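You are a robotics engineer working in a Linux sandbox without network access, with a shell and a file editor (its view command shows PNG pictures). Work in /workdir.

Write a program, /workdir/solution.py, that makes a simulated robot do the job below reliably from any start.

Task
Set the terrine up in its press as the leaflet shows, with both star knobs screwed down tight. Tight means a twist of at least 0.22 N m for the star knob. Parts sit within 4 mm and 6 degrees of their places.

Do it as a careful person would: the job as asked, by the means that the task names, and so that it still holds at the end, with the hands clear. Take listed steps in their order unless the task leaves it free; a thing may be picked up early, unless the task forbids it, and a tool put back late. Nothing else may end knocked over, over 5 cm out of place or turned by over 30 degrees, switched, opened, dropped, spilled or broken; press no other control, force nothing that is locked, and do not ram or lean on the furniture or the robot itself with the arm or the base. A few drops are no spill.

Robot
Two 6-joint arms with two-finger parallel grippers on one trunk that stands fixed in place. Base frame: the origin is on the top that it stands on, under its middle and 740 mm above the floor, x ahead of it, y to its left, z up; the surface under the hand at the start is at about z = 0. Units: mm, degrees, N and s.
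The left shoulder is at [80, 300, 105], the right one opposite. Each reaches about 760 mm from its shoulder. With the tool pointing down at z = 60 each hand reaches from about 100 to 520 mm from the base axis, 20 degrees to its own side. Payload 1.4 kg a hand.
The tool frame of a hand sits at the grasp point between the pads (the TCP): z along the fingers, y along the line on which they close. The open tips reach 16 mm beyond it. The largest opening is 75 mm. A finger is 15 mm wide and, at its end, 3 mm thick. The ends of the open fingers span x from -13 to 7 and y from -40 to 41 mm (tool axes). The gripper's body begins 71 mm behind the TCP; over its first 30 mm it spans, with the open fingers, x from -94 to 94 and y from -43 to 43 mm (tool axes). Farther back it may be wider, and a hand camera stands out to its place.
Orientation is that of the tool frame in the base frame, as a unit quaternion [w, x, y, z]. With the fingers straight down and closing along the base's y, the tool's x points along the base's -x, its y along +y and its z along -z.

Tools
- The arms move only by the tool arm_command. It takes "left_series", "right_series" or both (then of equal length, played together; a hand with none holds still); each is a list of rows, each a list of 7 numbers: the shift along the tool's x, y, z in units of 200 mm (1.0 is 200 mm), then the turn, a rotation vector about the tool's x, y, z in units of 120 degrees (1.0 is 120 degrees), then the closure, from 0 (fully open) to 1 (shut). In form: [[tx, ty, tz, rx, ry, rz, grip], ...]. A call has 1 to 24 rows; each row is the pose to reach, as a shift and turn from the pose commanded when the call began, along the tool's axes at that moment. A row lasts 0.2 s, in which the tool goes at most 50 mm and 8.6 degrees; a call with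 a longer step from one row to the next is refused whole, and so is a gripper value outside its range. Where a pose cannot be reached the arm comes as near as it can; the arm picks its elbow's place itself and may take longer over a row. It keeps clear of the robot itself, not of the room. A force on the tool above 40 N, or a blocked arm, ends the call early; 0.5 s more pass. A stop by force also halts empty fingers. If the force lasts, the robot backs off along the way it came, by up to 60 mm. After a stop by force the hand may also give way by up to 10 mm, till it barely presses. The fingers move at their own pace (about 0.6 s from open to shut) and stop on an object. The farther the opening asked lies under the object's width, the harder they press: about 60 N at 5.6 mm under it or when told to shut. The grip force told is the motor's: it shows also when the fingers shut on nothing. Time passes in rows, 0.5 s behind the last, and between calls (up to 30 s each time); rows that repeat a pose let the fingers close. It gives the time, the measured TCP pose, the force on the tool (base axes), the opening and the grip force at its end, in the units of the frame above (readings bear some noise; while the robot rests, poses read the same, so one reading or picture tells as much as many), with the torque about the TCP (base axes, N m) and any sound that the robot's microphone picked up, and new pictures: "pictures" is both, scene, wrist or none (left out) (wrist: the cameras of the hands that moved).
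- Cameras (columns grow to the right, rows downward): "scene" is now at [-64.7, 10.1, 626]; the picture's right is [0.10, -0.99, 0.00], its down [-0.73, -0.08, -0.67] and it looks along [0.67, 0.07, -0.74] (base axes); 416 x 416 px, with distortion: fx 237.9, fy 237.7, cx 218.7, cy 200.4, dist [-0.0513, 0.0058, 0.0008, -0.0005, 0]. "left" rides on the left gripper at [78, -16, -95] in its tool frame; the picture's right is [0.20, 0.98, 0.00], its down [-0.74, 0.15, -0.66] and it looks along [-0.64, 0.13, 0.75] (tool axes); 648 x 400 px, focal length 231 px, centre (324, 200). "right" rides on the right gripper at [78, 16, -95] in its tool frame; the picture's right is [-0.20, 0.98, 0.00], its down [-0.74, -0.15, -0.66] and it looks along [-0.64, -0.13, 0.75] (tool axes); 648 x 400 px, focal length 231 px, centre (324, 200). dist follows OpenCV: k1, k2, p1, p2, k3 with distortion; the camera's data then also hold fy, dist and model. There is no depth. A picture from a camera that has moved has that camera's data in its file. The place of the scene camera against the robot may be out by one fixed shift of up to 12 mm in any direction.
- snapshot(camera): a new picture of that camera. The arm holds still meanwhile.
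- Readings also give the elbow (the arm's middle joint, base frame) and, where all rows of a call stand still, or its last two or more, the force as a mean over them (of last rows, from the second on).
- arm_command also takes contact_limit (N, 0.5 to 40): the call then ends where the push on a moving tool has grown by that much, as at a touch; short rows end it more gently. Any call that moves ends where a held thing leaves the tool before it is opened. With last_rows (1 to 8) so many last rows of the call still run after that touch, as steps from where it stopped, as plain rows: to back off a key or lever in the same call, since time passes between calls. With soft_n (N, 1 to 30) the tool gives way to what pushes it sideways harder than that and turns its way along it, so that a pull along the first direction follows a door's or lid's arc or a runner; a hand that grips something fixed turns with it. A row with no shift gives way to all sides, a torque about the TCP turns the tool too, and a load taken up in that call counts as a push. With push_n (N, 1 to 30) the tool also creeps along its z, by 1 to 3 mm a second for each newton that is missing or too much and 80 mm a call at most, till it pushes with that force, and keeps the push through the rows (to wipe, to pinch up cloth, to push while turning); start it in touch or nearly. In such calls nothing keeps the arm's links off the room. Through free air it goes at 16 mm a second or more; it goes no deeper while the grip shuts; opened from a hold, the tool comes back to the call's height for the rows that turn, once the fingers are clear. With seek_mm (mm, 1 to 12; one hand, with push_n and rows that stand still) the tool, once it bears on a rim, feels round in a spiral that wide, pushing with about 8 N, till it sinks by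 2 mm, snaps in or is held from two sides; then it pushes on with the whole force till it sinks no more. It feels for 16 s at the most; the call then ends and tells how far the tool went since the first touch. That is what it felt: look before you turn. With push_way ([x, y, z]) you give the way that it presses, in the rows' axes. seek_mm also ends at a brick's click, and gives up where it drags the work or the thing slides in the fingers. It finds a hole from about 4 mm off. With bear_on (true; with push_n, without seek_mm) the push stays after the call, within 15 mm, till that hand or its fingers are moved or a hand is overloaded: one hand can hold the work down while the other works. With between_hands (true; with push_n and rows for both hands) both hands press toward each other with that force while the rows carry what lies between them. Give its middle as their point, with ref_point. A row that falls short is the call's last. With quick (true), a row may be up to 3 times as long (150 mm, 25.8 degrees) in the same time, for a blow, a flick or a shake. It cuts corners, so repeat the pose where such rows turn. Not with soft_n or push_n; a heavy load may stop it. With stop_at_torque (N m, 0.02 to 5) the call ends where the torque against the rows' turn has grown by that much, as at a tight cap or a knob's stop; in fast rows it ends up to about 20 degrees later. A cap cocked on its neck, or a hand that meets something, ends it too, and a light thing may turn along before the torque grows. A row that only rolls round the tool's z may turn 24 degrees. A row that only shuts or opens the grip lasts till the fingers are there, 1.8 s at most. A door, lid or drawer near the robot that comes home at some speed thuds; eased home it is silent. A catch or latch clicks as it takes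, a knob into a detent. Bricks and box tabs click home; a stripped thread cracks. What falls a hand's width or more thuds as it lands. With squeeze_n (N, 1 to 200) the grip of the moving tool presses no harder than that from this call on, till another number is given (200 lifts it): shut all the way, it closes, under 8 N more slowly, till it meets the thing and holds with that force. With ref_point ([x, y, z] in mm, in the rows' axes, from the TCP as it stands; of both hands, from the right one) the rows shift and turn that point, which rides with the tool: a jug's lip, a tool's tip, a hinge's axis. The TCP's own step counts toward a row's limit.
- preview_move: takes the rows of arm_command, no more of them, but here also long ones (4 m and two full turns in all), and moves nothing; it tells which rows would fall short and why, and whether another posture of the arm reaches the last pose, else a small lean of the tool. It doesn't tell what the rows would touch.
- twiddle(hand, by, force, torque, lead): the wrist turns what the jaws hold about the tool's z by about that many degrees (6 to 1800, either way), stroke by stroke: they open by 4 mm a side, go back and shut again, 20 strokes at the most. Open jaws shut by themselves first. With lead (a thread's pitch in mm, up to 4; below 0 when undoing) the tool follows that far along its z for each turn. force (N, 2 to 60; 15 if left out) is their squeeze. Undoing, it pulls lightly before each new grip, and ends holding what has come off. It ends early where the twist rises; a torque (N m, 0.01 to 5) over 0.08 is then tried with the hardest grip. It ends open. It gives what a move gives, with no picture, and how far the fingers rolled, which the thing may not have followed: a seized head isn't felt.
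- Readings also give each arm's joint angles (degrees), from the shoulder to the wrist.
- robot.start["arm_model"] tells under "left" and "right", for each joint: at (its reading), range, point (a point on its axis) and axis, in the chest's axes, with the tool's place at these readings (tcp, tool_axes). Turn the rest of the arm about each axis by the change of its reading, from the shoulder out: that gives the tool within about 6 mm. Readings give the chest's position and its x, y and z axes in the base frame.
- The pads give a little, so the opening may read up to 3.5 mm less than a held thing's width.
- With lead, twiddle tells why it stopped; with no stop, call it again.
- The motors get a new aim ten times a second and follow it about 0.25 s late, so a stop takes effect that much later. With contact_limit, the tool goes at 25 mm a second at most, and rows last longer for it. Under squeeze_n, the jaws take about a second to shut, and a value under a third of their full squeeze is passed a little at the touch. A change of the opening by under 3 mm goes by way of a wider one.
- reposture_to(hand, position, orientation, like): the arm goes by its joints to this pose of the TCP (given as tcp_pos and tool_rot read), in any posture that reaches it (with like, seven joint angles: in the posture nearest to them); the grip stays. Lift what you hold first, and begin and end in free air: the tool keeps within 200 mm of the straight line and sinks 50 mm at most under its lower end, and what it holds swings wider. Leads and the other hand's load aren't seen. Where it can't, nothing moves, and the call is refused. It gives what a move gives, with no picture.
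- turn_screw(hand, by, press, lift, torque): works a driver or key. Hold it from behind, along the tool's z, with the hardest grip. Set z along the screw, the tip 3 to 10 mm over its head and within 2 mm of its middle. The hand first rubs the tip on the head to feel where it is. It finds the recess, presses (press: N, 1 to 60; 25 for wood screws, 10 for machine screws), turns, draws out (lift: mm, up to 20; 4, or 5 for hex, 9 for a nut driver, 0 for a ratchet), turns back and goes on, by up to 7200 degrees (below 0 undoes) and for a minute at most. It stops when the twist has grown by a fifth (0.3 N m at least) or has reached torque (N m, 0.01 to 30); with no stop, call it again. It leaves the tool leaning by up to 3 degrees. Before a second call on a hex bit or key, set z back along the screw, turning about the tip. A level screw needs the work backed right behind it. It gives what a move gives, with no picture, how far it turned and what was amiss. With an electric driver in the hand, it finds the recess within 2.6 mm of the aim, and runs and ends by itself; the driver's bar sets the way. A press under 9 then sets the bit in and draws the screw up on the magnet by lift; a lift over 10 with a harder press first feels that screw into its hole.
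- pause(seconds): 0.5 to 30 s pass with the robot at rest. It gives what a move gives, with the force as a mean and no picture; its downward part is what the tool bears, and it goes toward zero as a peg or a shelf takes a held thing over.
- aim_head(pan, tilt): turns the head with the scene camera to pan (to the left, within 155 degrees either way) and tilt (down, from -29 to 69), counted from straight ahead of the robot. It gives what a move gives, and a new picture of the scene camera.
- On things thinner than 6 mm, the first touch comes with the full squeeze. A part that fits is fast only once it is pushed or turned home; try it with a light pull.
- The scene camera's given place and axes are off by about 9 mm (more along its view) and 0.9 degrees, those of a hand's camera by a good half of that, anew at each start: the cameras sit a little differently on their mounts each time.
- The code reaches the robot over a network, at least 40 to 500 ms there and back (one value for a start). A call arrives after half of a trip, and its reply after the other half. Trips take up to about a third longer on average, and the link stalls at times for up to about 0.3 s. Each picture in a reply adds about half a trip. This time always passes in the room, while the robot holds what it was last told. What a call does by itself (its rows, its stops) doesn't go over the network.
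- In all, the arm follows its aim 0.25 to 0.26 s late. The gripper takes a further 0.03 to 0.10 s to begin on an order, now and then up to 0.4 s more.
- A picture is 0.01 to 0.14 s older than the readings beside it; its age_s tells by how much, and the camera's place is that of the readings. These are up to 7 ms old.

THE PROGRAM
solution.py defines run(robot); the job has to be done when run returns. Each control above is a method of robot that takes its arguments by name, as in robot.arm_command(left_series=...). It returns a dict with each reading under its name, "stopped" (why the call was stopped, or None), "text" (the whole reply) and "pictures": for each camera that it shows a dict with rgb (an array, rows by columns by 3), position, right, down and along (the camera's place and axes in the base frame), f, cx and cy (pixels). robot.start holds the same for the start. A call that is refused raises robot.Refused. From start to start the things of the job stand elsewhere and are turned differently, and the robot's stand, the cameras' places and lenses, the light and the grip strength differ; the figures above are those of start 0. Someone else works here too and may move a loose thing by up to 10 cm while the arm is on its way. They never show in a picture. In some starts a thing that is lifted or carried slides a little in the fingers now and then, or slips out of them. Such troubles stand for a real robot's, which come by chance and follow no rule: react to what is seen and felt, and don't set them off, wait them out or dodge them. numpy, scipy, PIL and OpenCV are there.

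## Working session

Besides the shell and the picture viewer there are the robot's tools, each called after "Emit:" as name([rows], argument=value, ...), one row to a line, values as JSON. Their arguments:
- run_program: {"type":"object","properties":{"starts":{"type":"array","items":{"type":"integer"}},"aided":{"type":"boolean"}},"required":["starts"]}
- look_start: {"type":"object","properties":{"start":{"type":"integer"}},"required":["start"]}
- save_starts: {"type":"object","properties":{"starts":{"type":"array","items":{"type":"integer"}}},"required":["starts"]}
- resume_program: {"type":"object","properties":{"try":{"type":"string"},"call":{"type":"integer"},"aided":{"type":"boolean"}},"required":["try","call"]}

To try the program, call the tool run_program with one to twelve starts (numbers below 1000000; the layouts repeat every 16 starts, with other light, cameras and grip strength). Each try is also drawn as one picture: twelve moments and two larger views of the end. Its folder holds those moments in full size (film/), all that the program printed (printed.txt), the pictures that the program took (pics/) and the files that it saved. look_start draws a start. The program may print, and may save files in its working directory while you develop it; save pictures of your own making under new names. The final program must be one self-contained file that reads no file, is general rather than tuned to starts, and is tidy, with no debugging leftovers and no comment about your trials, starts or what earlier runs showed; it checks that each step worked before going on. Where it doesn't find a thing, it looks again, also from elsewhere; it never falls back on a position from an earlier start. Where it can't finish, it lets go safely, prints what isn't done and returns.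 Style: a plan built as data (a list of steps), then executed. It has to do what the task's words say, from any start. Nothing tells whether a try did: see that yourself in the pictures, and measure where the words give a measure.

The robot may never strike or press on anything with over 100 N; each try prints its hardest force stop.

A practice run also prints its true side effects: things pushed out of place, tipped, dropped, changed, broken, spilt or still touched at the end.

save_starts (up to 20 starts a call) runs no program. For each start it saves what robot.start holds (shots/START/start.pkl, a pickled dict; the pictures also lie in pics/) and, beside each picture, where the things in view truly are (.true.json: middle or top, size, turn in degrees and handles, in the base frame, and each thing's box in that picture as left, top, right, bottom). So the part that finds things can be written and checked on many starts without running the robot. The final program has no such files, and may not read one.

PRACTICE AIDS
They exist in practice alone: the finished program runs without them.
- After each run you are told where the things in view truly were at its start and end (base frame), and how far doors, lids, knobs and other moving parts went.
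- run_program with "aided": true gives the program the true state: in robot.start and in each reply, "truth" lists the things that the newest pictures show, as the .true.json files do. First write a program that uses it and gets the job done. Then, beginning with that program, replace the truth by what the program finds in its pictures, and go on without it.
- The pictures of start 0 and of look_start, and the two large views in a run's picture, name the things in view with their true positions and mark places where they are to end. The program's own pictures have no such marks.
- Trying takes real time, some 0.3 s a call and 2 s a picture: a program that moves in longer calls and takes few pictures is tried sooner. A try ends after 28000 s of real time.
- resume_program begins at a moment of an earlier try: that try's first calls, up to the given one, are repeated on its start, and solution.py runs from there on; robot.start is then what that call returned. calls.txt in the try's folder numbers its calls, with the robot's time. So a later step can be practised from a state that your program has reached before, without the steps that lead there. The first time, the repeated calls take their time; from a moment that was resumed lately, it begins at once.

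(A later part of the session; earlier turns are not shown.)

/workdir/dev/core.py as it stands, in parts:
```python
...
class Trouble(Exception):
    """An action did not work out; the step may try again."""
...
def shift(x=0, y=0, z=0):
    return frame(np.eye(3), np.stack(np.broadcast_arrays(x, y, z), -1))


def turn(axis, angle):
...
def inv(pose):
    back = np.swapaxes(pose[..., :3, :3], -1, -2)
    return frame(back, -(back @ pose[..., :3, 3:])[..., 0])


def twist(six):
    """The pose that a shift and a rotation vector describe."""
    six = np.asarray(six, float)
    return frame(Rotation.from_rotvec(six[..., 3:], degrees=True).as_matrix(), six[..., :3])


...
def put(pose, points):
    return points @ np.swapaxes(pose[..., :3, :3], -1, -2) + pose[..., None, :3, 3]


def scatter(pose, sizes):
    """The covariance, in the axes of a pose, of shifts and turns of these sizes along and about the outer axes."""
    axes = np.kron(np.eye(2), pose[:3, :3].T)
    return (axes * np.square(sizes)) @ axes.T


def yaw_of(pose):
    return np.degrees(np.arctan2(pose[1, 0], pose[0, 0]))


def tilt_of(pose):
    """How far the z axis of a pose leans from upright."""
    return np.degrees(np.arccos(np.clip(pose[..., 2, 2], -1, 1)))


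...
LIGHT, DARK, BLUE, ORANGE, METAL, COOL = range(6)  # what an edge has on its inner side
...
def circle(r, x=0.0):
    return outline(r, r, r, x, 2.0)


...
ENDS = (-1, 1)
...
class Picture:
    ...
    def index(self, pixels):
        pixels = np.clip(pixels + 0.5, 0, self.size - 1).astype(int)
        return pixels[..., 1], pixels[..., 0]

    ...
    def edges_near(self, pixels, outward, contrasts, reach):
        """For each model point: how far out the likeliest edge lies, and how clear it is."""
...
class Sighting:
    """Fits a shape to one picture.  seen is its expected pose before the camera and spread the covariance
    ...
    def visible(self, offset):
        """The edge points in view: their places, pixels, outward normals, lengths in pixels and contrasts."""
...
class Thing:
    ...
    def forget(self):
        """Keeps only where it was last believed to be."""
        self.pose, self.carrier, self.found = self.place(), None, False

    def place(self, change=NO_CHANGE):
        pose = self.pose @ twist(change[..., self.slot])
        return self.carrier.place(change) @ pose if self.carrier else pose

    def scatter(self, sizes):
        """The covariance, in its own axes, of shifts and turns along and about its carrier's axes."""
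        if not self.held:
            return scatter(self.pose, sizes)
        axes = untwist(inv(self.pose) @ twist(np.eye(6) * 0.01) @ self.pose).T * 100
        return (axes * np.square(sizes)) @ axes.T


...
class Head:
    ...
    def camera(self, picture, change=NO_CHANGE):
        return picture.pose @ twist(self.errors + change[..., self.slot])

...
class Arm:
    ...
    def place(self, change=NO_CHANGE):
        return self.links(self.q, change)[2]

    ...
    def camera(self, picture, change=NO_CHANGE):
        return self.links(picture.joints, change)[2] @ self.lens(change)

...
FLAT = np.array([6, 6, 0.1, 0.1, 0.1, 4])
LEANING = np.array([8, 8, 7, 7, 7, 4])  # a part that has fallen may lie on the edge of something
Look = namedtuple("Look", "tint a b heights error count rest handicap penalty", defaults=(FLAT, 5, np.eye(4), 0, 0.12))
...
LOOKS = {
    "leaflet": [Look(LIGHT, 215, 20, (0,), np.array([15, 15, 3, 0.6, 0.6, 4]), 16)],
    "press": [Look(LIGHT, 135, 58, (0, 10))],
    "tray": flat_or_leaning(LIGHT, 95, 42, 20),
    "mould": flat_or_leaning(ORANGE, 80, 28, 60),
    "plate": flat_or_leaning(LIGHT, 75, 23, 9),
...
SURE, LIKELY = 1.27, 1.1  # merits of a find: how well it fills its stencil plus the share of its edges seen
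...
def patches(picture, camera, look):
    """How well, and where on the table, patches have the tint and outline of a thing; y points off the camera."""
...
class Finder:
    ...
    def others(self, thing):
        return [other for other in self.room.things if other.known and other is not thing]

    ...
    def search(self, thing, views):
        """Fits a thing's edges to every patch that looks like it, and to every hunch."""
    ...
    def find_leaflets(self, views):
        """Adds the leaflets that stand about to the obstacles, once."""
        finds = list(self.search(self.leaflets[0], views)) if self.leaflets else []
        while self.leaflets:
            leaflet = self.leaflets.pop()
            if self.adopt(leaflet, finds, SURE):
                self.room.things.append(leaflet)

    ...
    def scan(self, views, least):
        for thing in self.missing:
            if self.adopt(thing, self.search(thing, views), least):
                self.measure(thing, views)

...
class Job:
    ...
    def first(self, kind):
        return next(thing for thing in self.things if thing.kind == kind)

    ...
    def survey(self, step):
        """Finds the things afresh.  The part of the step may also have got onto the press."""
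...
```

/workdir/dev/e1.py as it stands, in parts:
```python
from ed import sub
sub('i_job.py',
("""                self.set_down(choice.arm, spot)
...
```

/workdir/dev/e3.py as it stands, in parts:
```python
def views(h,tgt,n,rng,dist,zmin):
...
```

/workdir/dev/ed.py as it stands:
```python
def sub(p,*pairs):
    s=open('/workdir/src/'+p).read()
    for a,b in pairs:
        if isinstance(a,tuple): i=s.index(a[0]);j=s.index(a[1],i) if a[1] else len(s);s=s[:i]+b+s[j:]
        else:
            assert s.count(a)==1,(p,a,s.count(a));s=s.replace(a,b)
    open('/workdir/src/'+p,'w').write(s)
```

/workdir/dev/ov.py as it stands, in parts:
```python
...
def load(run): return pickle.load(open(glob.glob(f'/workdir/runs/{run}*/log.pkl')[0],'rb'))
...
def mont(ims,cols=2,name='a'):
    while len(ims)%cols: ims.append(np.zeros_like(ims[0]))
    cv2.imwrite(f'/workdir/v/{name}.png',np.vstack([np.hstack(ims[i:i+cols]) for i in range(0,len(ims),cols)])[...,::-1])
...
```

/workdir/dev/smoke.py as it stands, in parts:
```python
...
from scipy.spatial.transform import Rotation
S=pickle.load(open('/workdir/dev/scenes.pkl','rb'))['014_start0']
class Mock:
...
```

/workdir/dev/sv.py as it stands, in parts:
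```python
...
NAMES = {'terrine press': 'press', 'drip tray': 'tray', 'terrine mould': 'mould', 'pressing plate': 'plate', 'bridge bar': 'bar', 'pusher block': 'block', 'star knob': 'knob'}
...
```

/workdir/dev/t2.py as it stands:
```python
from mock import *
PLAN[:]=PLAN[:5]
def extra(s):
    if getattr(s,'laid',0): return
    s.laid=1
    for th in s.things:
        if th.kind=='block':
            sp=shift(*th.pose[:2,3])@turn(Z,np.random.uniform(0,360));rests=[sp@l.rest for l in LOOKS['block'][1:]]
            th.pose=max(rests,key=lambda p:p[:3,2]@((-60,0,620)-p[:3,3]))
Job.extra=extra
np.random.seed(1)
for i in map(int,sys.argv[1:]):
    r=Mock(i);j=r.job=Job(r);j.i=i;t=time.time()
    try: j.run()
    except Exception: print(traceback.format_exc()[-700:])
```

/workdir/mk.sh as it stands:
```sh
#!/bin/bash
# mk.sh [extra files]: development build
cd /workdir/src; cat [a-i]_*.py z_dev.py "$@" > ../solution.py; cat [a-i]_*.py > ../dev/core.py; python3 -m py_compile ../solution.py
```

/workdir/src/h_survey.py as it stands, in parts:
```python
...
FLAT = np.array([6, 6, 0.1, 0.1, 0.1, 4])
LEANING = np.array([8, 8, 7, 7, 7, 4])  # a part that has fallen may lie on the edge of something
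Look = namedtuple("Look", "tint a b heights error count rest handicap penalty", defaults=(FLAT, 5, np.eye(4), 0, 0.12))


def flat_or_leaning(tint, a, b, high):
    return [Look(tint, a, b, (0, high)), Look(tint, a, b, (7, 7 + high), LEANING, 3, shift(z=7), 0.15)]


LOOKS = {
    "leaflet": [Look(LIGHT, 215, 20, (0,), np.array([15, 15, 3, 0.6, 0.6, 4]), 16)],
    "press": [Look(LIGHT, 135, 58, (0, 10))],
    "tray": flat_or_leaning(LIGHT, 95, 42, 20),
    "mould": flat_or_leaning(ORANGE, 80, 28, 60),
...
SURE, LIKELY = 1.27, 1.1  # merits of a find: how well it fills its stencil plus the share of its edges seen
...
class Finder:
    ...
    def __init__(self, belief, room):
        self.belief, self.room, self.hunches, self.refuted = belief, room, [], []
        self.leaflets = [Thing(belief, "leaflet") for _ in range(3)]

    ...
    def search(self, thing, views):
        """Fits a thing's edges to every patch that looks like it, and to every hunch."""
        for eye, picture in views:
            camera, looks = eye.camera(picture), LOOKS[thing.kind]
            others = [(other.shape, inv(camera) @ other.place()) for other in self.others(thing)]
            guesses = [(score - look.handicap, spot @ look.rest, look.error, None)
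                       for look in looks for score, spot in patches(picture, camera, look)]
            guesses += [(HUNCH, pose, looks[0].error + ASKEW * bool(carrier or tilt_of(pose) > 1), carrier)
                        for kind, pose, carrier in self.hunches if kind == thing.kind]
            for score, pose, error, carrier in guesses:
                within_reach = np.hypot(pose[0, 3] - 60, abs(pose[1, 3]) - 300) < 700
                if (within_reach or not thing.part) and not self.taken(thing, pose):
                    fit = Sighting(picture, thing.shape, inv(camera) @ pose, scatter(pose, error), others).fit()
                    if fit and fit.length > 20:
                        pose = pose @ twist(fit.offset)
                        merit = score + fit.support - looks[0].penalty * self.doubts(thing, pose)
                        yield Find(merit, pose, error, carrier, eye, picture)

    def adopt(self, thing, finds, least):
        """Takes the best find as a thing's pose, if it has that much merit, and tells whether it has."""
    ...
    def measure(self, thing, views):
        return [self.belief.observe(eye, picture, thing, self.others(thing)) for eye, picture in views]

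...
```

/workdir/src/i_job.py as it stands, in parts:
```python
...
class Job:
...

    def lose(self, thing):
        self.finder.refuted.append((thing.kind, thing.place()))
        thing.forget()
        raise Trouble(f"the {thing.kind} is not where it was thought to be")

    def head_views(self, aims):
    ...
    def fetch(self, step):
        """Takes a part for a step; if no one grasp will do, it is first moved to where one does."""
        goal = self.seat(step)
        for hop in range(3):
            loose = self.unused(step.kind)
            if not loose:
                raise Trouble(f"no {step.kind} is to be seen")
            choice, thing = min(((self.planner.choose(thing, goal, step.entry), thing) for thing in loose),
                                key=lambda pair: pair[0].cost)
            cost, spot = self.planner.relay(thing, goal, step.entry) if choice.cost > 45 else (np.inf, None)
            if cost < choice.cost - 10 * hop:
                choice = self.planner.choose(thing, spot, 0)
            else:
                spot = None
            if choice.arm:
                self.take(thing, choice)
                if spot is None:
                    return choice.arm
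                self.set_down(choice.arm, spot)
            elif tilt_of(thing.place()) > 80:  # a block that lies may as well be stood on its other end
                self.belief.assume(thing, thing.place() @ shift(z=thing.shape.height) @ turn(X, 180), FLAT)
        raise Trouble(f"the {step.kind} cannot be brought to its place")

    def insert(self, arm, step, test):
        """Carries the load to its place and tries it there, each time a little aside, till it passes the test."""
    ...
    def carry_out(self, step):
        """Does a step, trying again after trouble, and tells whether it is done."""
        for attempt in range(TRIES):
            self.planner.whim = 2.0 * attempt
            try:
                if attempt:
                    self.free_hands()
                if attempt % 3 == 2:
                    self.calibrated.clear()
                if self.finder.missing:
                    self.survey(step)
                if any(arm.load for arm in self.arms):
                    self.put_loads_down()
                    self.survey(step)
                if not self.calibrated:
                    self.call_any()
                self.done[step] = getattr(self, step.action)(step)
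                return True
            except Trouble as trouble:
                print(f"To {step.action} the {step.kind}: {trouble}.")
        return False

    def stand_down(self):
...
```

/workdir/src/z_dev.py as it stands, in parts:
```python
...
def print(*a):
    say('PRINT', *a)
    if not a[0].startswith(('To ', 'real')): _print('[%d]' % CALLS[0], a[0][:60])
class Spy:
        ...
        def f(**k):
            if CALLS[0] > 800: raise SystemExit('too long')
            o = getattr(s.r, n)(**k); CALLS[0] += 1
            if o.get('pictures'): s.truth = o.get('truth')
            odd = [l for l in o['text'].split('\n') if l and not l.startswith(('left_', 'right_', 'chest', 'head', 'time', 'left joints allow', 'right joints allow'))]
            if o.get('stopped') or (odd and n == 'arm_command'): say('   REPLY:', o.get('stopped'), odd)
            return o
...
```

```bash
cd /workdir && cat > dev/t5.py <<'E'
from sv import *
import core
cases=(('023_start48',28,'tray'),('023_start50',30,'tray'),('023_start54',29,'tray'),('023_start49',375,'bar'),('023_start49',155,'plate'))
H={'tray':(LIGHT,95,42,20),'bar':(LIGHT,133,14,12),'plate':(LIGHT,75,23,9)}
for run,n,kind in cases:
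    L=load(run);E0=[e for e in L if e['kind']=='scene'][:3];job,views=survey(E0);f=job.finder
    f.find_leaflets(views);f.scan(views,SURE)
    E=[e for e in L if e['kind']=='scene' and e['n']>n][:3];_,v=survey(E);views=[(job.head,p) for _,p in v]
    th=job.first(kind);th.forget()
    if kind!='tray':
        for t in job.things:
            if t.kind in ('tray','mould')+('plate','block')*(kind=='bar'): t.forget()
    print(run,[(t['centre'],t['yaw'],t['tilt']) for e in E for t in e['truth'] if NAMES.get(t['name'])==kind][:1])
    tint,a,b,high=H[kind];keep=LOOKS[kind]
    W=np.array([10,10,10,8,8,5])
    for name,looks in dict(now=keep,wide=[Look(tint,a,b,(14,14+high),np.array([10,10,10,7,7,5]),3,shift(z=14),0.15)],prop=[Look(tint,a,b,(30,30+high/2),W,3,shift(z=30)@turn(Y,17*s),0.15) for s in ENDS]).items():
        LOOKS[kind]=looks;t0=time.process_time()
        F=sorted(f.search(th,views),key=lambda x:-x.merit)
        print('  ',name,'%.0fs'%(time.process_time()-t0),*['%.2f%s y%d t%d'%(x.merit,put(x.pose,np.array([[0,0,high/2]]))[0].round().astype(int),yaw_of(x.pose),tilt_of(x.pose)) for x in F[:4]])
    LOOKS[kind]=keep
E
./py dev/t5.py 2>&1 | cut -c1-220
```

```text
023_start48 [([429.0, 303.0, 45.0], 149.0, 22)]
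   now 3s 1.09[498 318  10] y-11 t0 1.04[451 325  10] y-13 t0 1.03[448 328  10] y-12 t0 1.02[491 316  10] y-12 t0
   wide 2s 1.01[454 310  13] y-21 t15 1.00[599 737  19] y0 t2 0.96[601 734  18] y0 t2 0.95[446 307  24] y-20 t10
   prop 4s 1.02[448 307  24] y-24 t14 1.01[434 304  42] y-25 t15 1.01[584 721  32] y0 t3 1.00[586 720  31] y-1 t1
023_start50 [([339.0, 325.0, 47.0], 85.0, 23)]
   now 2s 1.17[373 336  10] y-72 t0 1.15[373 338  10] y-72 t0 1.01[371 334  13] y-72 t1 1.01[369 334  15] y-71 t1
   wide 2s 1.03[373 317  17] y-73 t1 1.00[366 329  20] y-72 t1 0.92[334   7  46] y-93 t23 0.88[607  -7  20] y-90 t2
   prop 4s 1.14[355 329  32] y-88 t17 1.12[355 329  31] y-87 t17 1.00[358 319  32] y-67 t7 0.99[355 323  33] y-66 t8
023_start54 [([269.0, 268.0, 23.0], 115.0, 8)]
   now 2s 1.15[281 278  10] y-59 t0 1.13[280 278  10] y-59 t0 1.10[276 275  17] y-63 t6 1.08[276 274  18] y-62 t5
   wide 2s 1.10[273 273  21] y-64 t7 1.08[274 273  21] y-63 t5 0.87[544   4  13] y-83 t4 0.80[547   3  14] y-79 t3
   prop 4s 1.10[268 269  29] y-65 t9 1.08[269 270  29] y-65 t8 1.01[268 262  24] y-60 t4 0.94[259 263  34] y-59 t4
023_start49 [([368.0, -119.0, 17.0], -85.0, 0)]
   now 2s 1.35[ 695 -503    6] y155 t0 1.35[ 579 -173    8] y-89 t2 1.31[542 636   6] y-89 t0 1.24[ 580 -176   10] y-90 t1
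   wide 1s 1.59[ 365 -129   17] y-85 t2 1.58[ 365 -129   17] y-84 t2 1.57[ 365 -128   18] y-85 t1 1.34[ 566 -168    6] y-89 t11
   prop 3s 1.62[ 354 -129   32] y-81 t7 1.61[ 353 -125   33] y-82 t4 1.61[ 358 -126   27] y-84 t2 1.60[ 353 -127   33] y-81 t6
023_start49 [([469.0, -381.0, 25.0], 173.0, 22)]
   now 3s 1.31[ 473 -393    4] y171 t0 1.28[ 471 -394    4] y170 t0 1.24[ 467 -389   11] y172 t8 1.20[ 467 -390    9] y171 t9
   wide 2s 1.23[ 460 -385   18] y172 t8 1.18[ 461 -386   16] y171 t9 1.03[628 532   8] y-21 t12 1.03[ 463 -387   14] y170 t12
   prop 3s 1.24[ 446 -377   33] y171 t11 1.23[ 447 -377   32] y172 t8 1.19[ 448 -375   32] y170 t11 1.18[ 449 -376   31] y171 t9
```

```bash
cd /workdir && cat > dev/t6.py <<'E'
from sv import *
import core
cases=(('023_start48',28,'tray',(429,303,45,149,22)),('023_start50',30,'tray',(339,325,47,85,23)),('023_start54',29,'tray',(269,268,23,115,8)))
ims=[]
for run,n,kind,T in cases:
    L=load(run);E0=[e for e in L if e['kind']=='scene'][:3];job,views=survey(E0);f=job.finder
    f.find_leaflets(views);f.scan(views,SURE)
    E=[e for e in L if e['kind']=='scene' and e['n']>n][:3];_,v=survey(E);views=[(job.head,p) for _,p in v]
    th=job.first(kind);th.forget()
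    for eye,p in views[:2]:
        cam=eye.camera(p);others=[(o.shape,inv(cam)@o.place()) for o in f.others(th)];best=None
        for s in (-1,1):
          for rep in range(3):
            pose=shift(T[0]+4,T[1],T[2])@turn(Z,T[3])@turn(Y,s*T[4])@shift(z=-10)
            S=Sighting(p,th.shape,inv(cam)@pose,scatter(pose,np.array([6,6,4,5,5,4])),others);fit=S.fit()
            if fit and (not best or fit.support>best[1].support): best=S,fit,pose@twist(fit.offset)
        S,fit,pose=best;print(run,'support %.2f'%fit.support,put(pose,np.array([[0,0,10]]))[0],yaw_of(pose),tilt_of(pose),[(round(float(sc),2),sp[:2,3],round(yaw_of(sp))) for sc,sp in patches(p,cam,Look(LIGHT,95,42,(T[2]-10,T[2]+10),FLAT,2))])
        pts,px,out,ln,c=S.visible(fit.offset);lo=np.maximum(px.min(0)-15,0).astype(int);hi=lo+(110,80);k=5
        im=cv2.resize((255*(p.data['rgb'][lo[1]:hi[1],lo[0]:hi[0]]/255.)**.9).astype(np.uint8),None,fx=k,fy=k,interpolation=cv2.INTER_CUBIC)
        m,cl=p.edges_near(px,out,c,2)
        for pp,w in zip(px,cl):
            q=((pp+0.5-lo)*k-0.5).round().astype(int);cv2.circle(im,tuple(map(int,q)),1,(0,255,0) if w>0.4 else (255,0,255),-1)
        o=np.zeros((400,550,3),np.uint8);o[:im.shape[0],:im.shape[1]]=im;ims.append(o)
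mont(ims,2)
E
./py dev/t6.py 2>&1 | cut -c1-260
```

```text
023_start48 support 0.50 [432.11 302.36  44.67] 149.07383610772743 21.796879360776867 [(0.69, array([456., 300.]), -15), (0.68, array([428., 308.]), -15)]
023_start48 support 0.47 [432.32 302.17  44.68] 148.7414753493509 22.13728290277658 [(0.69, array([576., 716.]), 0), (0.69, array([456., 300.]), -15)]
023_start50 support 0.57 [341.94 327.04  46.85] 84.81833139062367 23.347370423503726 [(0.74, array([348., 320.]), -70), (0.66, array([336.,   8.]), -95)]
023_start50 support 0.52 [341.77 326.49  46.72] 84.94425577055219 23.462591692426148 [(0.77, array([348., 320.]), -70), (0.68, array([336.,  12.]), -95)]
023_start54 support 0.65 [271.75 271.89  23.48] 115.10874275523464 8.101833274155535 [(0.6, array([276., 276.]), -60), (0.57, array([556.,   4.]), -80)]
023_start54 support 0.63 [272.42 272.17  23.55] 115.31799886143122 7.724029850549295 [(0.61, array([276., 276.]), -60), (0.56, array([336., 112.]), -115)]
```

View /workdir/v/a.png

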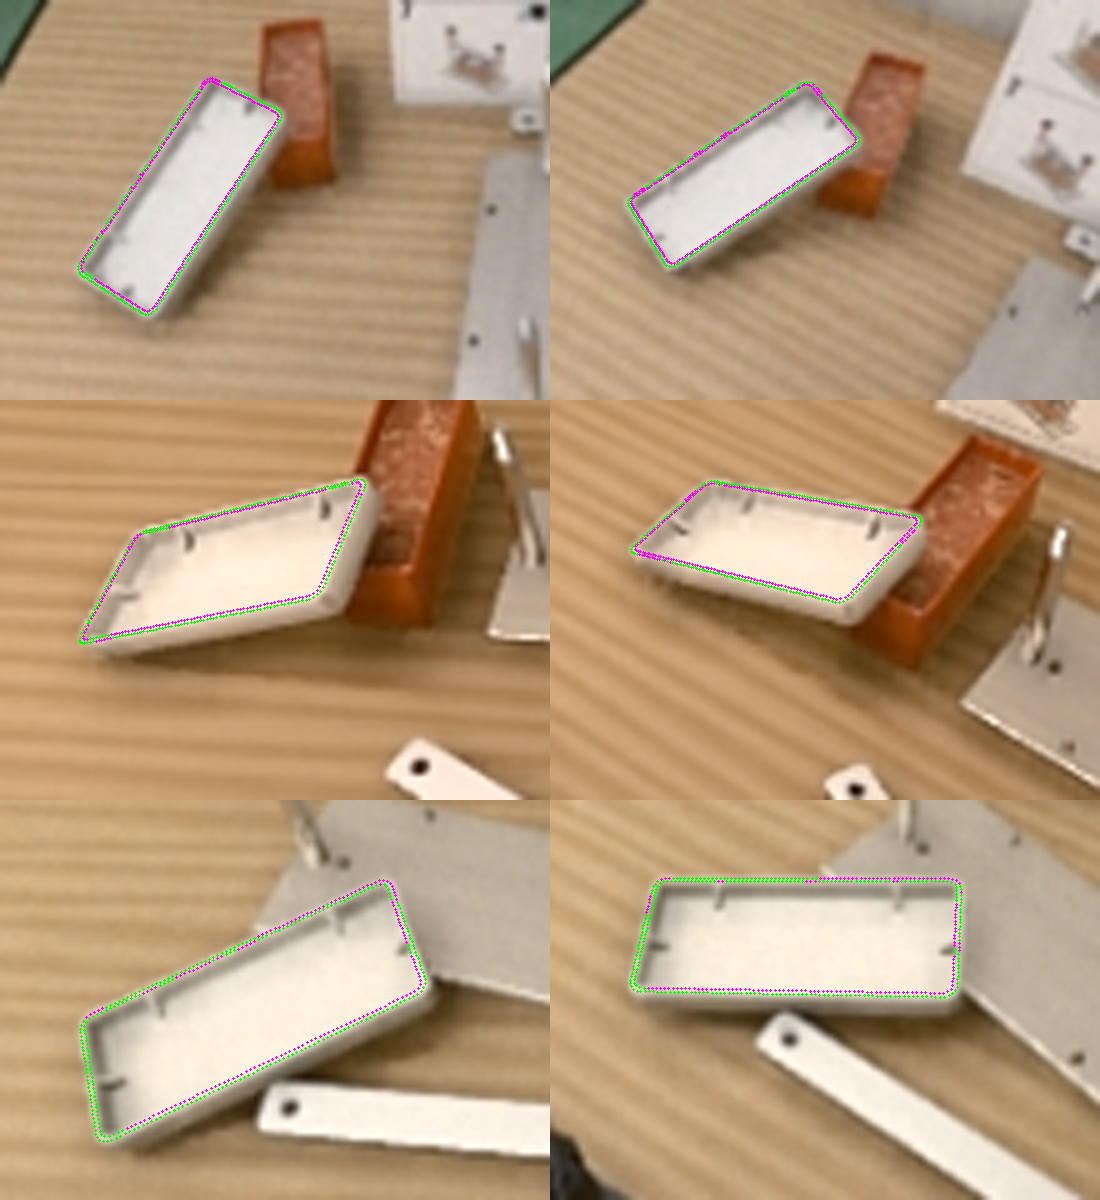

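```bash
cd /workdir && cat > dev/t5.py <<'E'
from sv import *
import core
cases=(('023_start48',28,'tray'),('023_start50',30,'tray'),('023_start54',29,'tray'),('023_start49',375,'bar'),('023_start49',155,'plate'))
H={'tray':(LIGHT,95,42,20),'bar':(LIGHT,133,14,12),'plate':(LIGHT,75,23,9)}
for run,n,kind in cases:
    L=load(run);E0=[e for e in L if e['kind']=='scene'][:3];job,views=survey(E0);f=job.finder
    f.find_leaflets(views);f.scan(views,SURE)
    E=[e for e in L if e['kind']=='scene' and e['n']>n][:3];_,v=survey(E);views=[(job.head,p) for _,p in v]
    th=job.first(kind);th.forget()
    if kind!='tray':
        for t in job.things:
            if t.kind in ('tray','mould')+('plate','block')*(kind=='bar'): t.forget()
    print(run,[(t['centre'],t['yaw'],t['tilt']) for e in E for t in e['truth'] if NAMES.get(t['name'])==kind][:1])
    tint,a,b,high=H[kind];keep=LOOKS[kind]
    def prop(W,t): z=a*np.sin(np.radians(t));return [Look(tint,a,b,(z,z+high),W,3,shift(z=z)@turn(Y,t*s),0) for s in ENDS]
    for name,looks in dict(flat=keep[:1],l10=[Look(tint,a,b,(10,10+high),LEANING,5,shift(z=10),0)],p20=prop(np.array([8,8,3,4,4,14]),20),p20b=prop(np.array([12,12,5,6,6,12]),20),p9=prop(np.array([7,7,3,4,4,6]),9)).items():
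        LOOKS[kind]=looks;t0=time.process_time()
        F=sorted(f.search(th,views),key=lambda x:-x.merit)
        print('  ',name,'%.0fs'%(time.process_time()-t0),*['%.2f%s y%d t%d'%(x.merit,put(x.pose,np.array([[0,0,high/2]]))[0].round().astype(int),yaw_of(x.pose),tilt_of(x.pose)) for x in F[:4]])
    LOOKS[kind]=keep
E
./py dev/t5.py 2>&1 | cut -c1-220
```

```text
023_start48 [([429.0, 303.0, 45.0], 149.0, 22)]
   flat 2s 1.09[498 318  10] y-11 t0 1.04[451 325  10] y-13 t0 1.03[448 328  10] y-12 t0 1.02[491 316  10] y-12 t0
   l10 2s 1.10[482 315  18] y-15 t4 1.07[448 320  20] y-16 t5 1.05[484 303  16] y-15 t4 1.03[442 319  20] y-16 t3
   p20 4s 1.16[440 305  39] y-29 t20 1.15[424 298  41] y-29 t20 1.13[433 304  42] y-28 t19 1.12[440 295  39] y-30 t21
   p20b 4s 1.14[427 299  38] y-29 t19 1.13[424 298  41] y-28 t19 1.12[428 298  38] y-29 t19 1.12[424 298  40] y-28 t19
   p9 4s 1.13[596 734  23] y2 t4 1.13[443 317  25] y-22 t12 1.10[597 732  22] y-2 t2 1.10[596 734  23] y3 t5
023_start50 [([339.0, 325.0, 47.0], 85.0, 23)]
   flat 1s 1.17[373 336  10] y-72 t0 1.15[373 338  10] y-72 t0
   l10 3s 1.19[375 319  14] y-72 t1 1.15[368 331  17] y-71 t1 1.05[610  -6  18] y-89 t1 1.05[610  -7  18] y-90 t2
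   p20 4s 1.32[346 331  41] y-94 t22 1.29[346 330  41] y-94 t22 1.07[347 326  41] y-57 t18 1.06[349 322  41] y-55 t19
   p20b 4s 1.32[347 331  41] y-94 t22 1.26[348 324  41] y-89 t19 1.10[333   2  47] y-101 t25 1.08[351 314  41] y-50 t20
   p9 4s 1.27[361 334  23] y-87 t16 1.23[362 333  23] y-85 t15 1.15[595  -1  24] y-92 t6 1.12[362 328  24] y-67 t7
023_start54 [([269.0, 268.0, 23.0], 115.0, 8)]
   flat 1s 1.15[281 278  10] y-59 t0 1.13[280 278  10] y-59 t0
   l10 3s 1.25[274 274  19] y-63 t6 1.23[275 274  20] y-63 t5 1.01[548   5  12] y-81 t6 0.95[549   4  13] y-79 t5
   p20 4s 1.17[254 254  41] y-68 t13 1.14[257 258  40] y-68 t14 1.02[521   3  41] y-94 t17 1.01[522   5  41] y-96 t18
   p20b 4s 1.17[255 254  40] y-68 t13 1.15[258 258  38] y-67 t13 1.04[523   5  40] y-95 t18 1.02[260 250  40] y-45 t16
   p9 4s 1.25[271 272  24] y-64 t8 1.23[272 272  24] y-64 t7 1.20[273 272  22] y-62 t5 1.17[547  16  24] y-89 t8
023_start49 [([368.0, -119.0, 17.0], -85.0, 0)]
   flat 1s 1.35[ 695 -503    6] y155 t0 1.31[541 636   6] y-89 t0
   l10 2s 1.75[ 367 -129   14] y-85 t2 1.74[ 367 -129   14] y-85 t2 1.73[ 367 -129   14] y-85 t2 1.35[ 577 -176   13] y-90 t2
   p20 3s 1.63[ 339 -116   50] y-103 t21 1.61[ 339 -124   51] y-74 t15 1.58[ 341 -130   51] y-75 t13 1.53[ 341 -121   50] y-100 t19
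   p20b 3s 1.65[ 339 -128   51] y-77 t11 1.64[ 340 -116   49] y-103 t22 1.58[ 340 -119   50] y-74 t16 1.57[ 339 -115   51] y-75 t14
   p9 3s 1.72[ 358 -129   26] y-81 t5 1.71[ 358 -127   27] y-83 t3 1.71[ 358 -128   26] y-82 t5 1.63[ 359 -124   25] y-86 t1
023_start49 [([469.0, -381.0, 25.0], 173.0, 22)]
   flat 1s 1.31[ 473 -393    4] y171 t0 1.28[ 471 -394    4] y170 t0 1.09[ 472 -394    4] y169 t0 0.99[ 499 -727    4] y174 t0
   l10 3s 1.39[ 464 -387   14] y171 t7 1.35[ 464 -388   13] y171 t9 1.18[ 465 -388   12] y171 t11 1.06[642 537  13] y-24 t1
   p20 3s 1.29[ 464 -381   32] y-178 t20 1.28[ 439 -380   28] y166 t13 1.24[ 440 -379   28] y163 t12 1.24[ 456 -380   30] y177 t15
   p20b 3s 1.31[ 457 -380   30] y176 t12 1.30[ 439 -380   28] y166 t12 1.28[ 448 -378   29] y168 t9 1.27[ 457 -379   29] y177 t13
   p9 3s 1.33[ 462 -387   16] y173 t4 1.32[ 462 -387   16] y171 t3 1.30[ 463 -386   16] y173 t5 1.29[ 459 -388   15] y169 t4
```

```bash
cd /workdir && cat > /tmp/e.py <<'E'
import sys;sys.path.insert(0,'/workdir/dev')
from ed import *
sub('h_survey.py',
(('LEANING = np.array','Look = namedtuple'),'''LEANING = np.array([8, 8, 7, 7, 7, 4])  # a part that has fallen may lie on the edge of something,
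PROPPED, PROP_ANGLE = np.array([10, 10, 4, 5, 5, 13]), 20  # or with one end high up on it
'''),
(('def flat_or_leaning','LOOKS = {'),'''def flat_or_leaning(tint, a, b, high):
    raised = a * np.sin(np.radians(PROP_ANGLE))
    rests = [(LEANING, 5, shift(z=10))] + [(PROPPED, 3, shift(z=raised) @ turn(Y, s * PROP_ANGLE)) for s in ENDS]
    return [Look(tint, a, b, (0, high))] + [
        Look(tint, a, b, rest[2, 3] + (0, high), error, count, rest, 0.1) for error, count, rest in rests]


'''))
sub('i_job.py',
('''    def lose(self, thing):
        self.finder.refuted.append((thing.kind, thing.place()))
        thing.forget()
        raise Trouble(f"the {thing.kind} is not where it was thought to be")
''','''    def lose(self, thing, why="is not where it was thought to be"):
        """Gives up an idea of where a thing is, so that it is looked for again."""
        self.finder.refuted.append((thing.kind, thing.place()))
        thing.forget()
        raise Trouble(f"the {thing.kind} {why}")
'''),
('''        raise Trouble(f"the {step.kind} cannot be brought to its place")''','''        self.lose(thing, "cannot be brought to its place from where it seems to be")'''))
E
python3 /tmp/e.py && ./mk.sh && ls -d runs/018* runs/020* runs/021* | sed 's#runs/##' | tr '\n' ' '; (./py dev/sv.py $(ls -d runs/018* | sed 's#runs/##') > /tmp/a.txt 2>&1 &  ./py dev/sv.py $(ls -d runs/020* | sed 's#runs/##') > /tmp/b.txt 2>&1; wait); sleep 20; cat /tmp/a.txt /tmp/b.txt | cut -c1-170
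```

```text
018_start48 018_start49 018_start50 018_start51 018_start52 018_start53 018_start54 018_start55 018_start56 018_start57 018_start58 018_start59 020_start60 020_start61 020_start62 020_start63 020_start64 020_start65 020_start66 020_start67 020_start68 020_start69 020_start70 020_start71 021_start72 021_start73 021_start74 021_start75 021_start76 021_start77 021_start78 021_start79 021_start80 021_start83 021_start86 021_start87 48 tr 1.57/1.46 mo 1.63/1.54 pl 1.44/1.34 bl 1.63/1.38 bl 1.52/1.37 ba 1.52/1.39 kn 1.63/0.00 kn 1.59/0.00 31s
49 tr 1.63/1.53 mo 1.70/1.62 pl 1.52/1.42 bl 1.77/1.38 bl 1.51/1.38 ba 1.73/1.63 kn 1.67/0.00 kn 1.64/0.00 29s
50 tr 1.64/1.52 mo 1.66/1.61 pl 1.58/1.48 bl 1.77/1.41 bl 1.72/1.41 ba 1.95/1.85 kn 1.72/0.00 kn 1.70/0.00 30s
51 tr 1.65/1.53 mo 1.69/1.60 !! pl 1.58/1.47 bl 1.70/1.40 bl 1.67/1.11 ba 1.83/1.71 kn 1.72/0.00 kn 1.69/0.00 30s
52 tr 1.62/1.51 mo 1.81/1.76 pl 1.56/1.45 bl 1.82/1.44 bl 1.73/1.44 ba 1.89/1.78 kn 1.73/0.00 kn 1.73/0.00 29s
53 tr 1.43/1.31 mo 1.74/1.66 pl 1.56/1.44 bl 1.54/1.30 bl 1.49/1.23 ba 1.91/1.83 kn 1.63/0.00 kn 1.58/0.00 32s
54 tr 1.37/1.25 mo 1.65/1.56 pl 1.56/1.45 bl 1.69/1.32 bl 1.66/0.68 ba 1.93/1.83 kn 1.68/0.00 kn 1.63/0.00 32s
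55 tr 1.55/1.46 mo 1.78/1.75 pl 1.55/1.44 bl 1.80/1.35 bl 1.72/1.27 ba 1.87/1.78 kn 1.72/0.00 kn 1.70/0.00 33s
56 tr 1.62/1.50 mo 1.78/1.68 pl 1.54/1.43 bl 1.70/1.39 bl 1.70/1.35 ba 1.89/1.78 kn 1.69/0.00 kn 1.69/0.00 32s
57 tr 1.33/1.24 mo 1.74/1.65 pl 1.57/1.45 bl 1.76/1.23 bl 1.66/1.23 ba 1.70/1.63 kn 1.75/0.00 kn 1.68/0.00 32s
58 tr 1.58/1.48 mo 1.76/1.70 pl 1.51/1.41 bl 1.75/1.43 bl 1.57/1.30 ba 1.84/1.78 kn 1.70/0.00 kn 1.70/0.00 29s
59 tr 1.51/1.38 mo 1.68/1.60 pl 1.48/1.37 bl 1.66/1.36 bl 1.60/1.36 ba 1.89/1.79 kn 1.71/0.00 kn 1.64/0.00 33s
60 tr 1.52/1.40 mo 1.64/1.54 pl 1.57/1.45 bl 1.79/1.39 bl 1.73/1.39 ba 1.87/1.77 kn 1.71/0.00 kn 1.70/0.00 32s
61 tr 1.59/1.56 mo 1.70/1.72 !! pl 1.55/1.45 bl 1.57/1.39 bl 1.52/1.35 ba 1.77/1.69 kn 1.70/0.00 kn 1.63/0.00 29s
62 tr 1.66/1.55 mo 1.80/1.71 pl 1.59/1.49 bl 1.73/1.37 bl 1.68/1.37 ba 1.79/1.68 kn 1.74/0.00 kn 1.69/0.00 29s
63 tr 1.49/1.36 mo 1.79/1.70 pl 1.45/1.35 bl 1.74/1.32 bl 1.42/1.33 ba 1.93/1.84 kn 1.67/0.00 kn 1.64/0.00 30s
64 tr 1.65/1.54 mo 1.68/1.58 pl 1.44/1.35 bl 1.73/1.41 bl 1.65/1.41 ba 1.58/1.48 kn 1.73/0.00 kn 1.69/0.00 32s
65 tr 1.66/1.57 mo 1.73/1.62 pl 1.50/1.41 bl 1.67/1.38 bl 1.51/1.38 ba 1.73/1.63 kn 1.66/0.00 kn 1.59/0.00 31s
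66 tr 1.58/1.47 mo 1.68/1.63 pl 1.56/1.47 bl 1.74/1.39 bl 1.62/1.38 ba 1.93/1.85 kn 1.62/0.00 kn 1.54/0.00 34s
67 tr 1.71/1.60 mo 1.74/1.65 pl 1.61/1.50 bl 1.79/1.41 bl 1.77/1.41 ba 1.78/1.70 kn 1.75/0.00 kn 1.75/0.00 34s
68 tr 1.59/1.47 mo 1.79/1.73 pl 1.54/1.43 bl 1.80/1.39 bl 1.63/1.38 ba 1.90/1.80 kn 1.73/0.00 kn 1.67/0.00 28s
69 tr 1.57/1.44 mo 1.74/1.66 pl 1.56/1.43 bl 1.70/1.39 bl 1.64/1.39 ba 1.92/1.81 kn 1.70/0.00 kn 1.68/0.00 33s
70 tr 1.44/1.32 mo 1.63/1.54 pl 1.59/1.46 bl 1.66/1.31 bl 1.63/0.74 ba 1.90/1.80 kn 1.68/0.00 kn 1.53/0.00 31s
71 tr 1.55/1.45 mo 1.77/1.71 pl 1.53/1.41 bl 1.74/1.36 bl 1.68/1.29 ba 1.87/1.78 kn 1.71/0.00 kn 1.69/0.00 33s
```

```bash
cd /workdir && diff -r old/src_022 src | grep -E '^(diff|Only)'; sed -n 1,40p src/h_survey.py; grep -n "def lose" -A6 src/i_job.py; grep -E "ADOPT mould|obs head mould" runs/018_start51/say.txt | head -5 | cut -c1-200
```

```text
diff -r old/src_022/g_planner.py src/g_planner.py
diff -r old/src_022/h_survey.py src/h_survey.py
diff -r old/src_022/i_job.py src/i_job.py
Only in src: y_stress.txt
diff -r old/src_022/z_dev.py src/z_dev.py


# ---------------------------------------------------------------- finding things

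# How a thing shows from above: its tint, its half sizes and the heights between which it is that wide;
# how far off a patch may put it, how many such patches are tried, its pose when it rests like that,
# what such a find starts behind by, and what it loses each time that a close look does not bear it out.
FLAT = np.array([6, 6, 0.1, 0.1, 0.1, 4])
LEANING = np.array([8, 8, 7, 7, 7, 4])  # a part that has fallen may lie on the edge of something,
PROPPED, PROP_ANGLE = np.array([10, 10, 4, 5, 5, 13]), 20  # or with one end high up on it
Look = namedtuple("Look", "tint a b heights error count rest handicap penalty", defaults=(FLAT, 5, np.eye(4), 0, 0.12))


def flat_or_leaning(tint, a, b, high):
    raised = a * np.sin(np.radians(PROP_ANGLE))
    rests = [(LEANING, 5, shift(z=10))] + [(PROPPED, 3, shift(z=raised) @ turn(Y, s * PROP_ANGLE)) for s in ENDS]
    return [Look(tint, a, b, (0, high))] + [
        Look(tint, a, b, rest[2, 3] + (0, high), error, count, rest, 0.1) for error, count, rest in rests]


LOOKS = {
    "leaflet": [Look(LIGHT, 215, 20, (0,), np.array([15, 15, 3, 0.6, 0.6, 4]), 16)],
    "press": [Look(LIGHT, 135, 58, (0, 10))],
    "tray": flat_or_leaning(LIGHT, 95, 42, 20),
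    "mould": flat_or_leaning(ORANGE, 80, 28, 60),
    "plate": flat_or_leaning(LIGHT, 75, 23, 9),
    "bar": flat_or_leaning(LIGHT, 133, 14, 12),
    "block": [Look(BLUE, 12, 12, (0, 40), penalty=0.3)] + [
        Look(BLUE, 20, 12, (4, 20), FLAT * (1, 1, 1, 1, 1, 4), 3, shift(-20 * s, 0, 12.2) @ turn(Y, 90 * s), 0.45)
        for s in ENDS],
    "knob": [Look(DARK, 19, 19, (11, 24), FLAT * (1, 1, 1, 1, 1, 6))],
}
Find = namedtuple("Find", "merit pose error carrier eye picture")
SURE, LIKELY = 1.27, 1.1  # merits of a find: how well it fills its stencil plus the share of its edges seen
ASKEW = np.array([0, 0, 3, 3, 3, 0])  # how a part may sit on the press
HUNCH = 0.65  # stands in for the stencil where a thing is looked for at a given place


def stencil(look, yaw):
    """Weights that add up a footprint and take off what lies along its four sides."""
136:    def lose(self, thing, why="is not where it was thought to be"):
137-        """Gives up an idea of where a thing is, so that it is looked for again."""
138-        self.finder.refuted.append((thing.kind, thing.place()))
139-        thing.forget()
140-        raise Trouble(f"the {thing.kind} {why}")
141-
142-    def head_views(self, aims):
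[7] ADOPT mould 1.27 (array([581.9, 376.9,   0. ]), -142, 0) 1.69[582 377   0] 1.65[581 377   0] 1.61[583 379   0] 0.90[ 338 -642    0] 0.80[ 353 -592    0]
[7]    obs head mould OK s0.74 l104 [-0.1 -0.2 -0.1 -0.  -0.  -0.1] at [581.8 377.1  30. ] err [ 11.8 -15.9   0. ] yaw -0.2 tilt 0
[7]    obs head mould OK s0.77 l96 [-0.2  0.2 -0.1  0.  -0.  -0.2] at [582.1 377.2  30. ] err [ 12.1 -15.8   0. ] yaw -0.3 tilt 0
[7]    obs head mould OK s0.74 l135 [-0.4 -0.6  0.3 -0.   0.  -0. ] at [582.3 377.9  30. ] err [ 12.3 -15.1   0. ] yaw -0.3 tilt 0
[50] ADOPT mould 1.27 (array([628.9, 385.3,   0. ]), -141, 0) 1.71[629 385   0] 1.70[629 384   0] 1.69[628 384   0] 0.86[ 353 -631    0] 0.86[481  88  12]
```

```bash
cd /workdir && cat > /tmp/e.py <<'E'
import sys;sys.path.insert(0,'/workdir/dev')
from ed import *
sub('h_survey.py',
(('# How a thing shows from above','def flat_or_leaning'),'''FLAT = np.array([6, 6, 0.1, 0.1, 0.1, 4])
LEANING = np.array([8, 8, 7, 7, 7, 4])  # a part that has fallen may lie on the edge of something,
PROPPED, PROP_ANGLE = np.array([10, 10, 4, 5, 5, 13]), 20  # or with one end high up on it
# How a thing shows from above: its tint, its half sizes and the heights between which it is that wide;
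# how far off a patch may put it, how many such patches are tried, its pose when it rests like that,
# what such a find starts behind by, and what it loses each time that a close look does not bear it out.
# The first look of a kind is the usual one; the others are only tried after trouble with such a part.
Look = namedtuple("Look", "tint a b heights error count rest handicap penalty", defaults=(FLAT, 5, np.eye(4), 0, 0.12))


'''),
('''        self.belief, self.room, self.hunches, self.refuted = belief, room, [], []
''','''        self.belief, self.room, self.hunches, self.refuted, self.troubled = belief, room, [], [], set()
'''),
('''        for eye, picture in views:
            camera, looks = eye.camera(picture), LOOKS[thing.kind]
''','''        looks = LOOKS[thing.kind] if thing.kind in self.troubled else LOOKS[thing.kind][:1]
        for eye, picture in views:
            camera = eye.camera(picture)
'''),
('error, count, rest, 0.1) for','error, count, rest, 0.08) for'))
sub('i_job.py',
('''                print(f"To {step.action} the {step.kind}: {trouble}.")
''','''                print(f"To {step.action} the {step.kind}: {trouble}.")
                self.finder.troubled.add(step.kind)
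'''))
E
python3 /tmp/e.py && ./mk.sh && cat > dev/t5.py <<'E'
from sv import *
cases=(('023_start48',28,'tray'),('023_start50',30,'tray'),('023_start54',29,'tray'),('023_start49',375,'bar'),('023_start49',155,'plate'),('023_start49',28,'tray'),('023_start49',108,'mould'))
for run,n,kind in cases:
    L=load(run);E0=[e for e in L if e['kind']=='scene'][:3];job,views=survey(E0);f=job.finder
    f.find_leaflets(views);f.scan(views,SURE);f.troubled.add(kind)
    E=[e for e in L if e['kind']=='scene' and e['n']>n][:3];_,v=survey(E);views=[(job.head,p) for _,p in v]
    th=job.first(kind);th.forget();order=['tray','mould','plate','block','bar']
    for t in job.things:
        if t.kind in order[:order.index(kind)]: t.forget()
    F=sorted(f.search(th,views),key=lambda x:-x.merit);ok=f.adopt(th,F,LIKELY)
    if ok: f.measure(th,views)
    print(run,kind,[(t['centre'],t['yaw'],t['tilt']) for e in E for t in e['truth'] if NAMES.get(t['name'])==kind][:1],'->',ok,'%.2f'%F[0].merit,put(th.place(),np.array([[0,0,th.shape.height/2]]))[0].round(),round(yaw_of(th.place())),round(tilt_of(th.place())))
E
./py dev/t5.py 2>&1 | cut -c1-200; cat dev/mockall.sh; dev/mockall.sh 2>&1 | grep -vE "^$" | cut -c1-60 | grep -cE "terrine is in|== start"
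```

```text
023_start48 tray [([429.0, 303.0, 45.0], 149.0, 22)] -> False 1.09 [287. 258.  10.] -16 0
023_start50 tray [([339.0, 325.0, 47.0], 85.0, 23)] -> True 1.24 [346. 330.  41.] -95 23
023_start54 tray [([269.0, 268.0, 23.0], 115.0, 8)] -> True 1.17 [274. 273.  20.] -64 7
023_start49 bar [([368.0, -119.0, 17.0], -85.0, 0)] -> True 1.67 [ 367. -129.   14.] -86 4
023_start49 plate [([469.0, -381.0, 25.0], 173.0, 22)] -> True 1.31 [ 464. -391.   26.] 172 16
023_start49 tray [([275.0, -145.0, 19.0], -66.0, 7)] -> True 1.47 [ 272. -152.   19.] -66 7
023_start49 mould [([273.0, -148.0, 39.0], 117.0, 9)] -> True 1.58 [ 273. -156.   37.] -64 10
cd /workdir/dev; (python3 mock.py 0 1 2 3 4 5 6 7 > /tmp/m1 2>&1 & python3 mock.py 8 9 10 11 12 13 14 15 > /tmp/m2 2>&1; wait; cat /tmp/m1 /tmp/m2 | uniq | cut -c1-330 | head -70)
0
```

```bash
cd /workdir && head -c 900 /tmp/m1; echo; cat py; ls -la dev/mockall.sh
```

```text
tray l 15/12 | mould l 30/18 | plate r 23/24 | block r 11/18 | block r 13/18 | bar r 36/30 | knob r 13/18 | turn r 7/18 | knob l 34/42 | turn l 20/36 | The terrine is in its press and both knobs are tight.
== start 0 calls 176 rows 1519 cpu 4
tray r 15/0 | relay 21 mould l 12/30 | mould r 12/0 | plate r 29/30 | block r 12/18 | block r 13/12 | bar r 23/18 | knob r 14/18 | turn r 8/18 | knob r 17/24 | turn r 11/24 | The terrine is in its press and both knobs are tight.
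== start 1 calls 188 rows 1704 cpu 6
tray l 14/12 | mould l 10/0 | plate r 16/18 | block r 13/24 | block r 12/12 | bar r 20/18 | knob l 17/18 | turn l 7/18 | knob r 21/24 | turn r 7/18 | The terrine is in its press and both knobs are tight.
== start 2 calls 177 rows 1578 cpu 4
tray l 15/12 | mould l 33/18 | plate r 43/48 | block l 17/24 | block l 30/42 | bar l 33/36 | knob r 34/42 | turn r 20/36 | knob l 20/24 | turn l 11/24
PYTHONPATH=/workdir/dev:$PYTHONPATH OPENBLAS_NUM_THREADS=1 exec python3 "$@"
-rw-r--r-- 1 agent agent 180 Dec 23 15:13 dev/mockall.sh
```

```bash
cd /workdir && rm -f /tmp/m1 /tmp/m2; bash dev/mockall.sh > /tmp/m.txt 2>&1; grep -c "terrine is in" /tmp/m.txt; grep -vE "terrine is in|== start" /tmp/m.txt | cut -c1-250 | head; grep "== start" /tmp/m.txt | tr '\n' ';' | cut -c1-700; cat dev/smoke.py | head -40
```

```text
16
== start 0 calls 176 rows 1504 cpu 5;== start 1 calls 190 rows 1717 cpu 7;== start 2 calls 177 rows 1561 cpu 5;== start 3 calls 189 rows 1747 cpu 5;== start 4 calls 197 rows 1772 cpu 7;== start 5 calls 195 rows 1732 cpu 7;== start 6 calls 182 rows 1637 cpu 5;== start 7 calls 182 rows 1634 cpu 5;== start 8 calls 191 rows 1719 cpu 5;== start 9 calls 183 rows 1665 cpu 5;== start 10 calls 184 rows 1577 cpu 7;== start 11 calls 176 rows 1547 cpu 5;== start 12 calls 184 rows 1696 cpu 5;== start 13 calls 183 rows 1587 cpu 7;== start 14 calls 173 rows 1504 cpu 5;== start 15 calls 185 rows 1605 cpu 7;
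# runs the built solution.py on a mock robot with stored head pictures and useless wrist pictures
import os;os.environ['OPENBLAS_NUM_THREADS']='1'
import sys,pickle,numpy as np,runpy
os.makedirs('/tmp/smoke',exist_ok=True);os.chdir('/tmp/smoke')
import importlib.util
sp=importlib.util.spec_from_file_location('sol','/workdir/solution.py');sol=importlib.util.module_from_spec(sp);sp.loader.exec_module(sol)
from scipy.spatial.transform import Rotation
S=pickle.load(open('/workdir/dev/scenes.pkl','rb'))['014_start0']
class Mock:
    class Refused(Exception): pass
    def __init__(s):
        s.start=pickle.load(open('/workdir/shots/0/start.pkl','rb'));s.o=dict(s.start);s.o.pop('pictures')
        s.M={h:sol.frame(Rotation.from_quat(np.roll(s.o[h+'_tool_rot'],-1)).as_matrix(),s.o[h+'_tcp_pos']) for h in sol.SIDES};s.n=0
    def arm_command(s,**k):
        for h,side in sol.SIDES.items():
            if h+'_series' in k:
                R=np.array(k[h+'_series']);M=s.M[h]=s.M[h]@sol.twist(R[-1,:6]*np.repeat([200,120],3));q=sol.backward(side,M)
                s.o[h+'_tcp_pos']=M[:3,3];s.o[h+'_tool_rot']=np.roll(Rotation.from_matrix(M[:3,:3]).as_quat(),1);s.o[h+'_joint angles']=np.insert(q,2,0);s.o[h+'_gripper_width']=75*(1-R[-1,6])
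        return dict(s.o,stopped=None,text='')
    def reposture_to(s,**k): return dict(s.o,stopped=None,text='')
    def aim_head(s,pan,tilt): return dict(s.o,text='',pictures={'scene':S[{32:0,-32:1}.get(pan,2)]['data']})
    def snapshot(s,camera):
        d=dict(s.start['pictures'][camera]);C=s.M[camera]@sol.lens(sol.SIDES[camera]);d.update(position=C[:3,3],right=C[:3,0],down=C[:3,1],along=C[:3,2]);return dict(text='',pictures={camera:d})
sol.TRIES=2
sol.run(Mock())
```

```bash
cd /workdir && timeout 500 ./py dev/t2.py 0 1 2 3 4 5 6 7 2>&1 | cut -c1-330 | head -30
```

```text
tray l 15/12 | mould l 30/18 | plate r 23/24 | block r 43/48 | relay inf block r 53/54 | The terrine is in its press and both knobs are tight.
tray r 15/0 | relay 21 mould l 12/30 | mould r 12/0 | plate r 29/30 | relay inf relay inf block r 52/60 | relay inf block r 45/54 | The terrine is in its press and both knobs are tight.
tray l 14/12 | mould l 10/0 | plate r 16/18 | block r 36/48 | block r 40/48 | The terrine is in its press and both knobs are tight.
tray l 15/12 | mould l 33/18 | plate r 43/48 | block l 40/48 | relay inf block r 53/54 | The terrine is in its press and both knobs are tight.
tray l 18/12 | relay 57 mould l 42/25 | mould r 13/0 | plate r 18/24 | block r 37/48 | relay inf relay 76 block r 50/54 | The terrine is in its press and both knobs are tight.
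tray l 19/6 | relay 33 mould l 21/42 | mould l 10/0 | plate r 26/30 | block l 39/48 | relay inf relay 63 block l 45/54 | The terrine is in its press and both knobs are tight.
tray l 14/6 | mould l 32/18 | plate r 29/30 | relay inf block r 57/54 | relay inf block l 108/78 | The terrine is in its press and both knobs are tight.
tray l 15/12 | mould l 32/18 | plate r 26/30 | block l 39/48 | relay inf block r 56/60 | The terrine is in its press and both knobs are tight.
```

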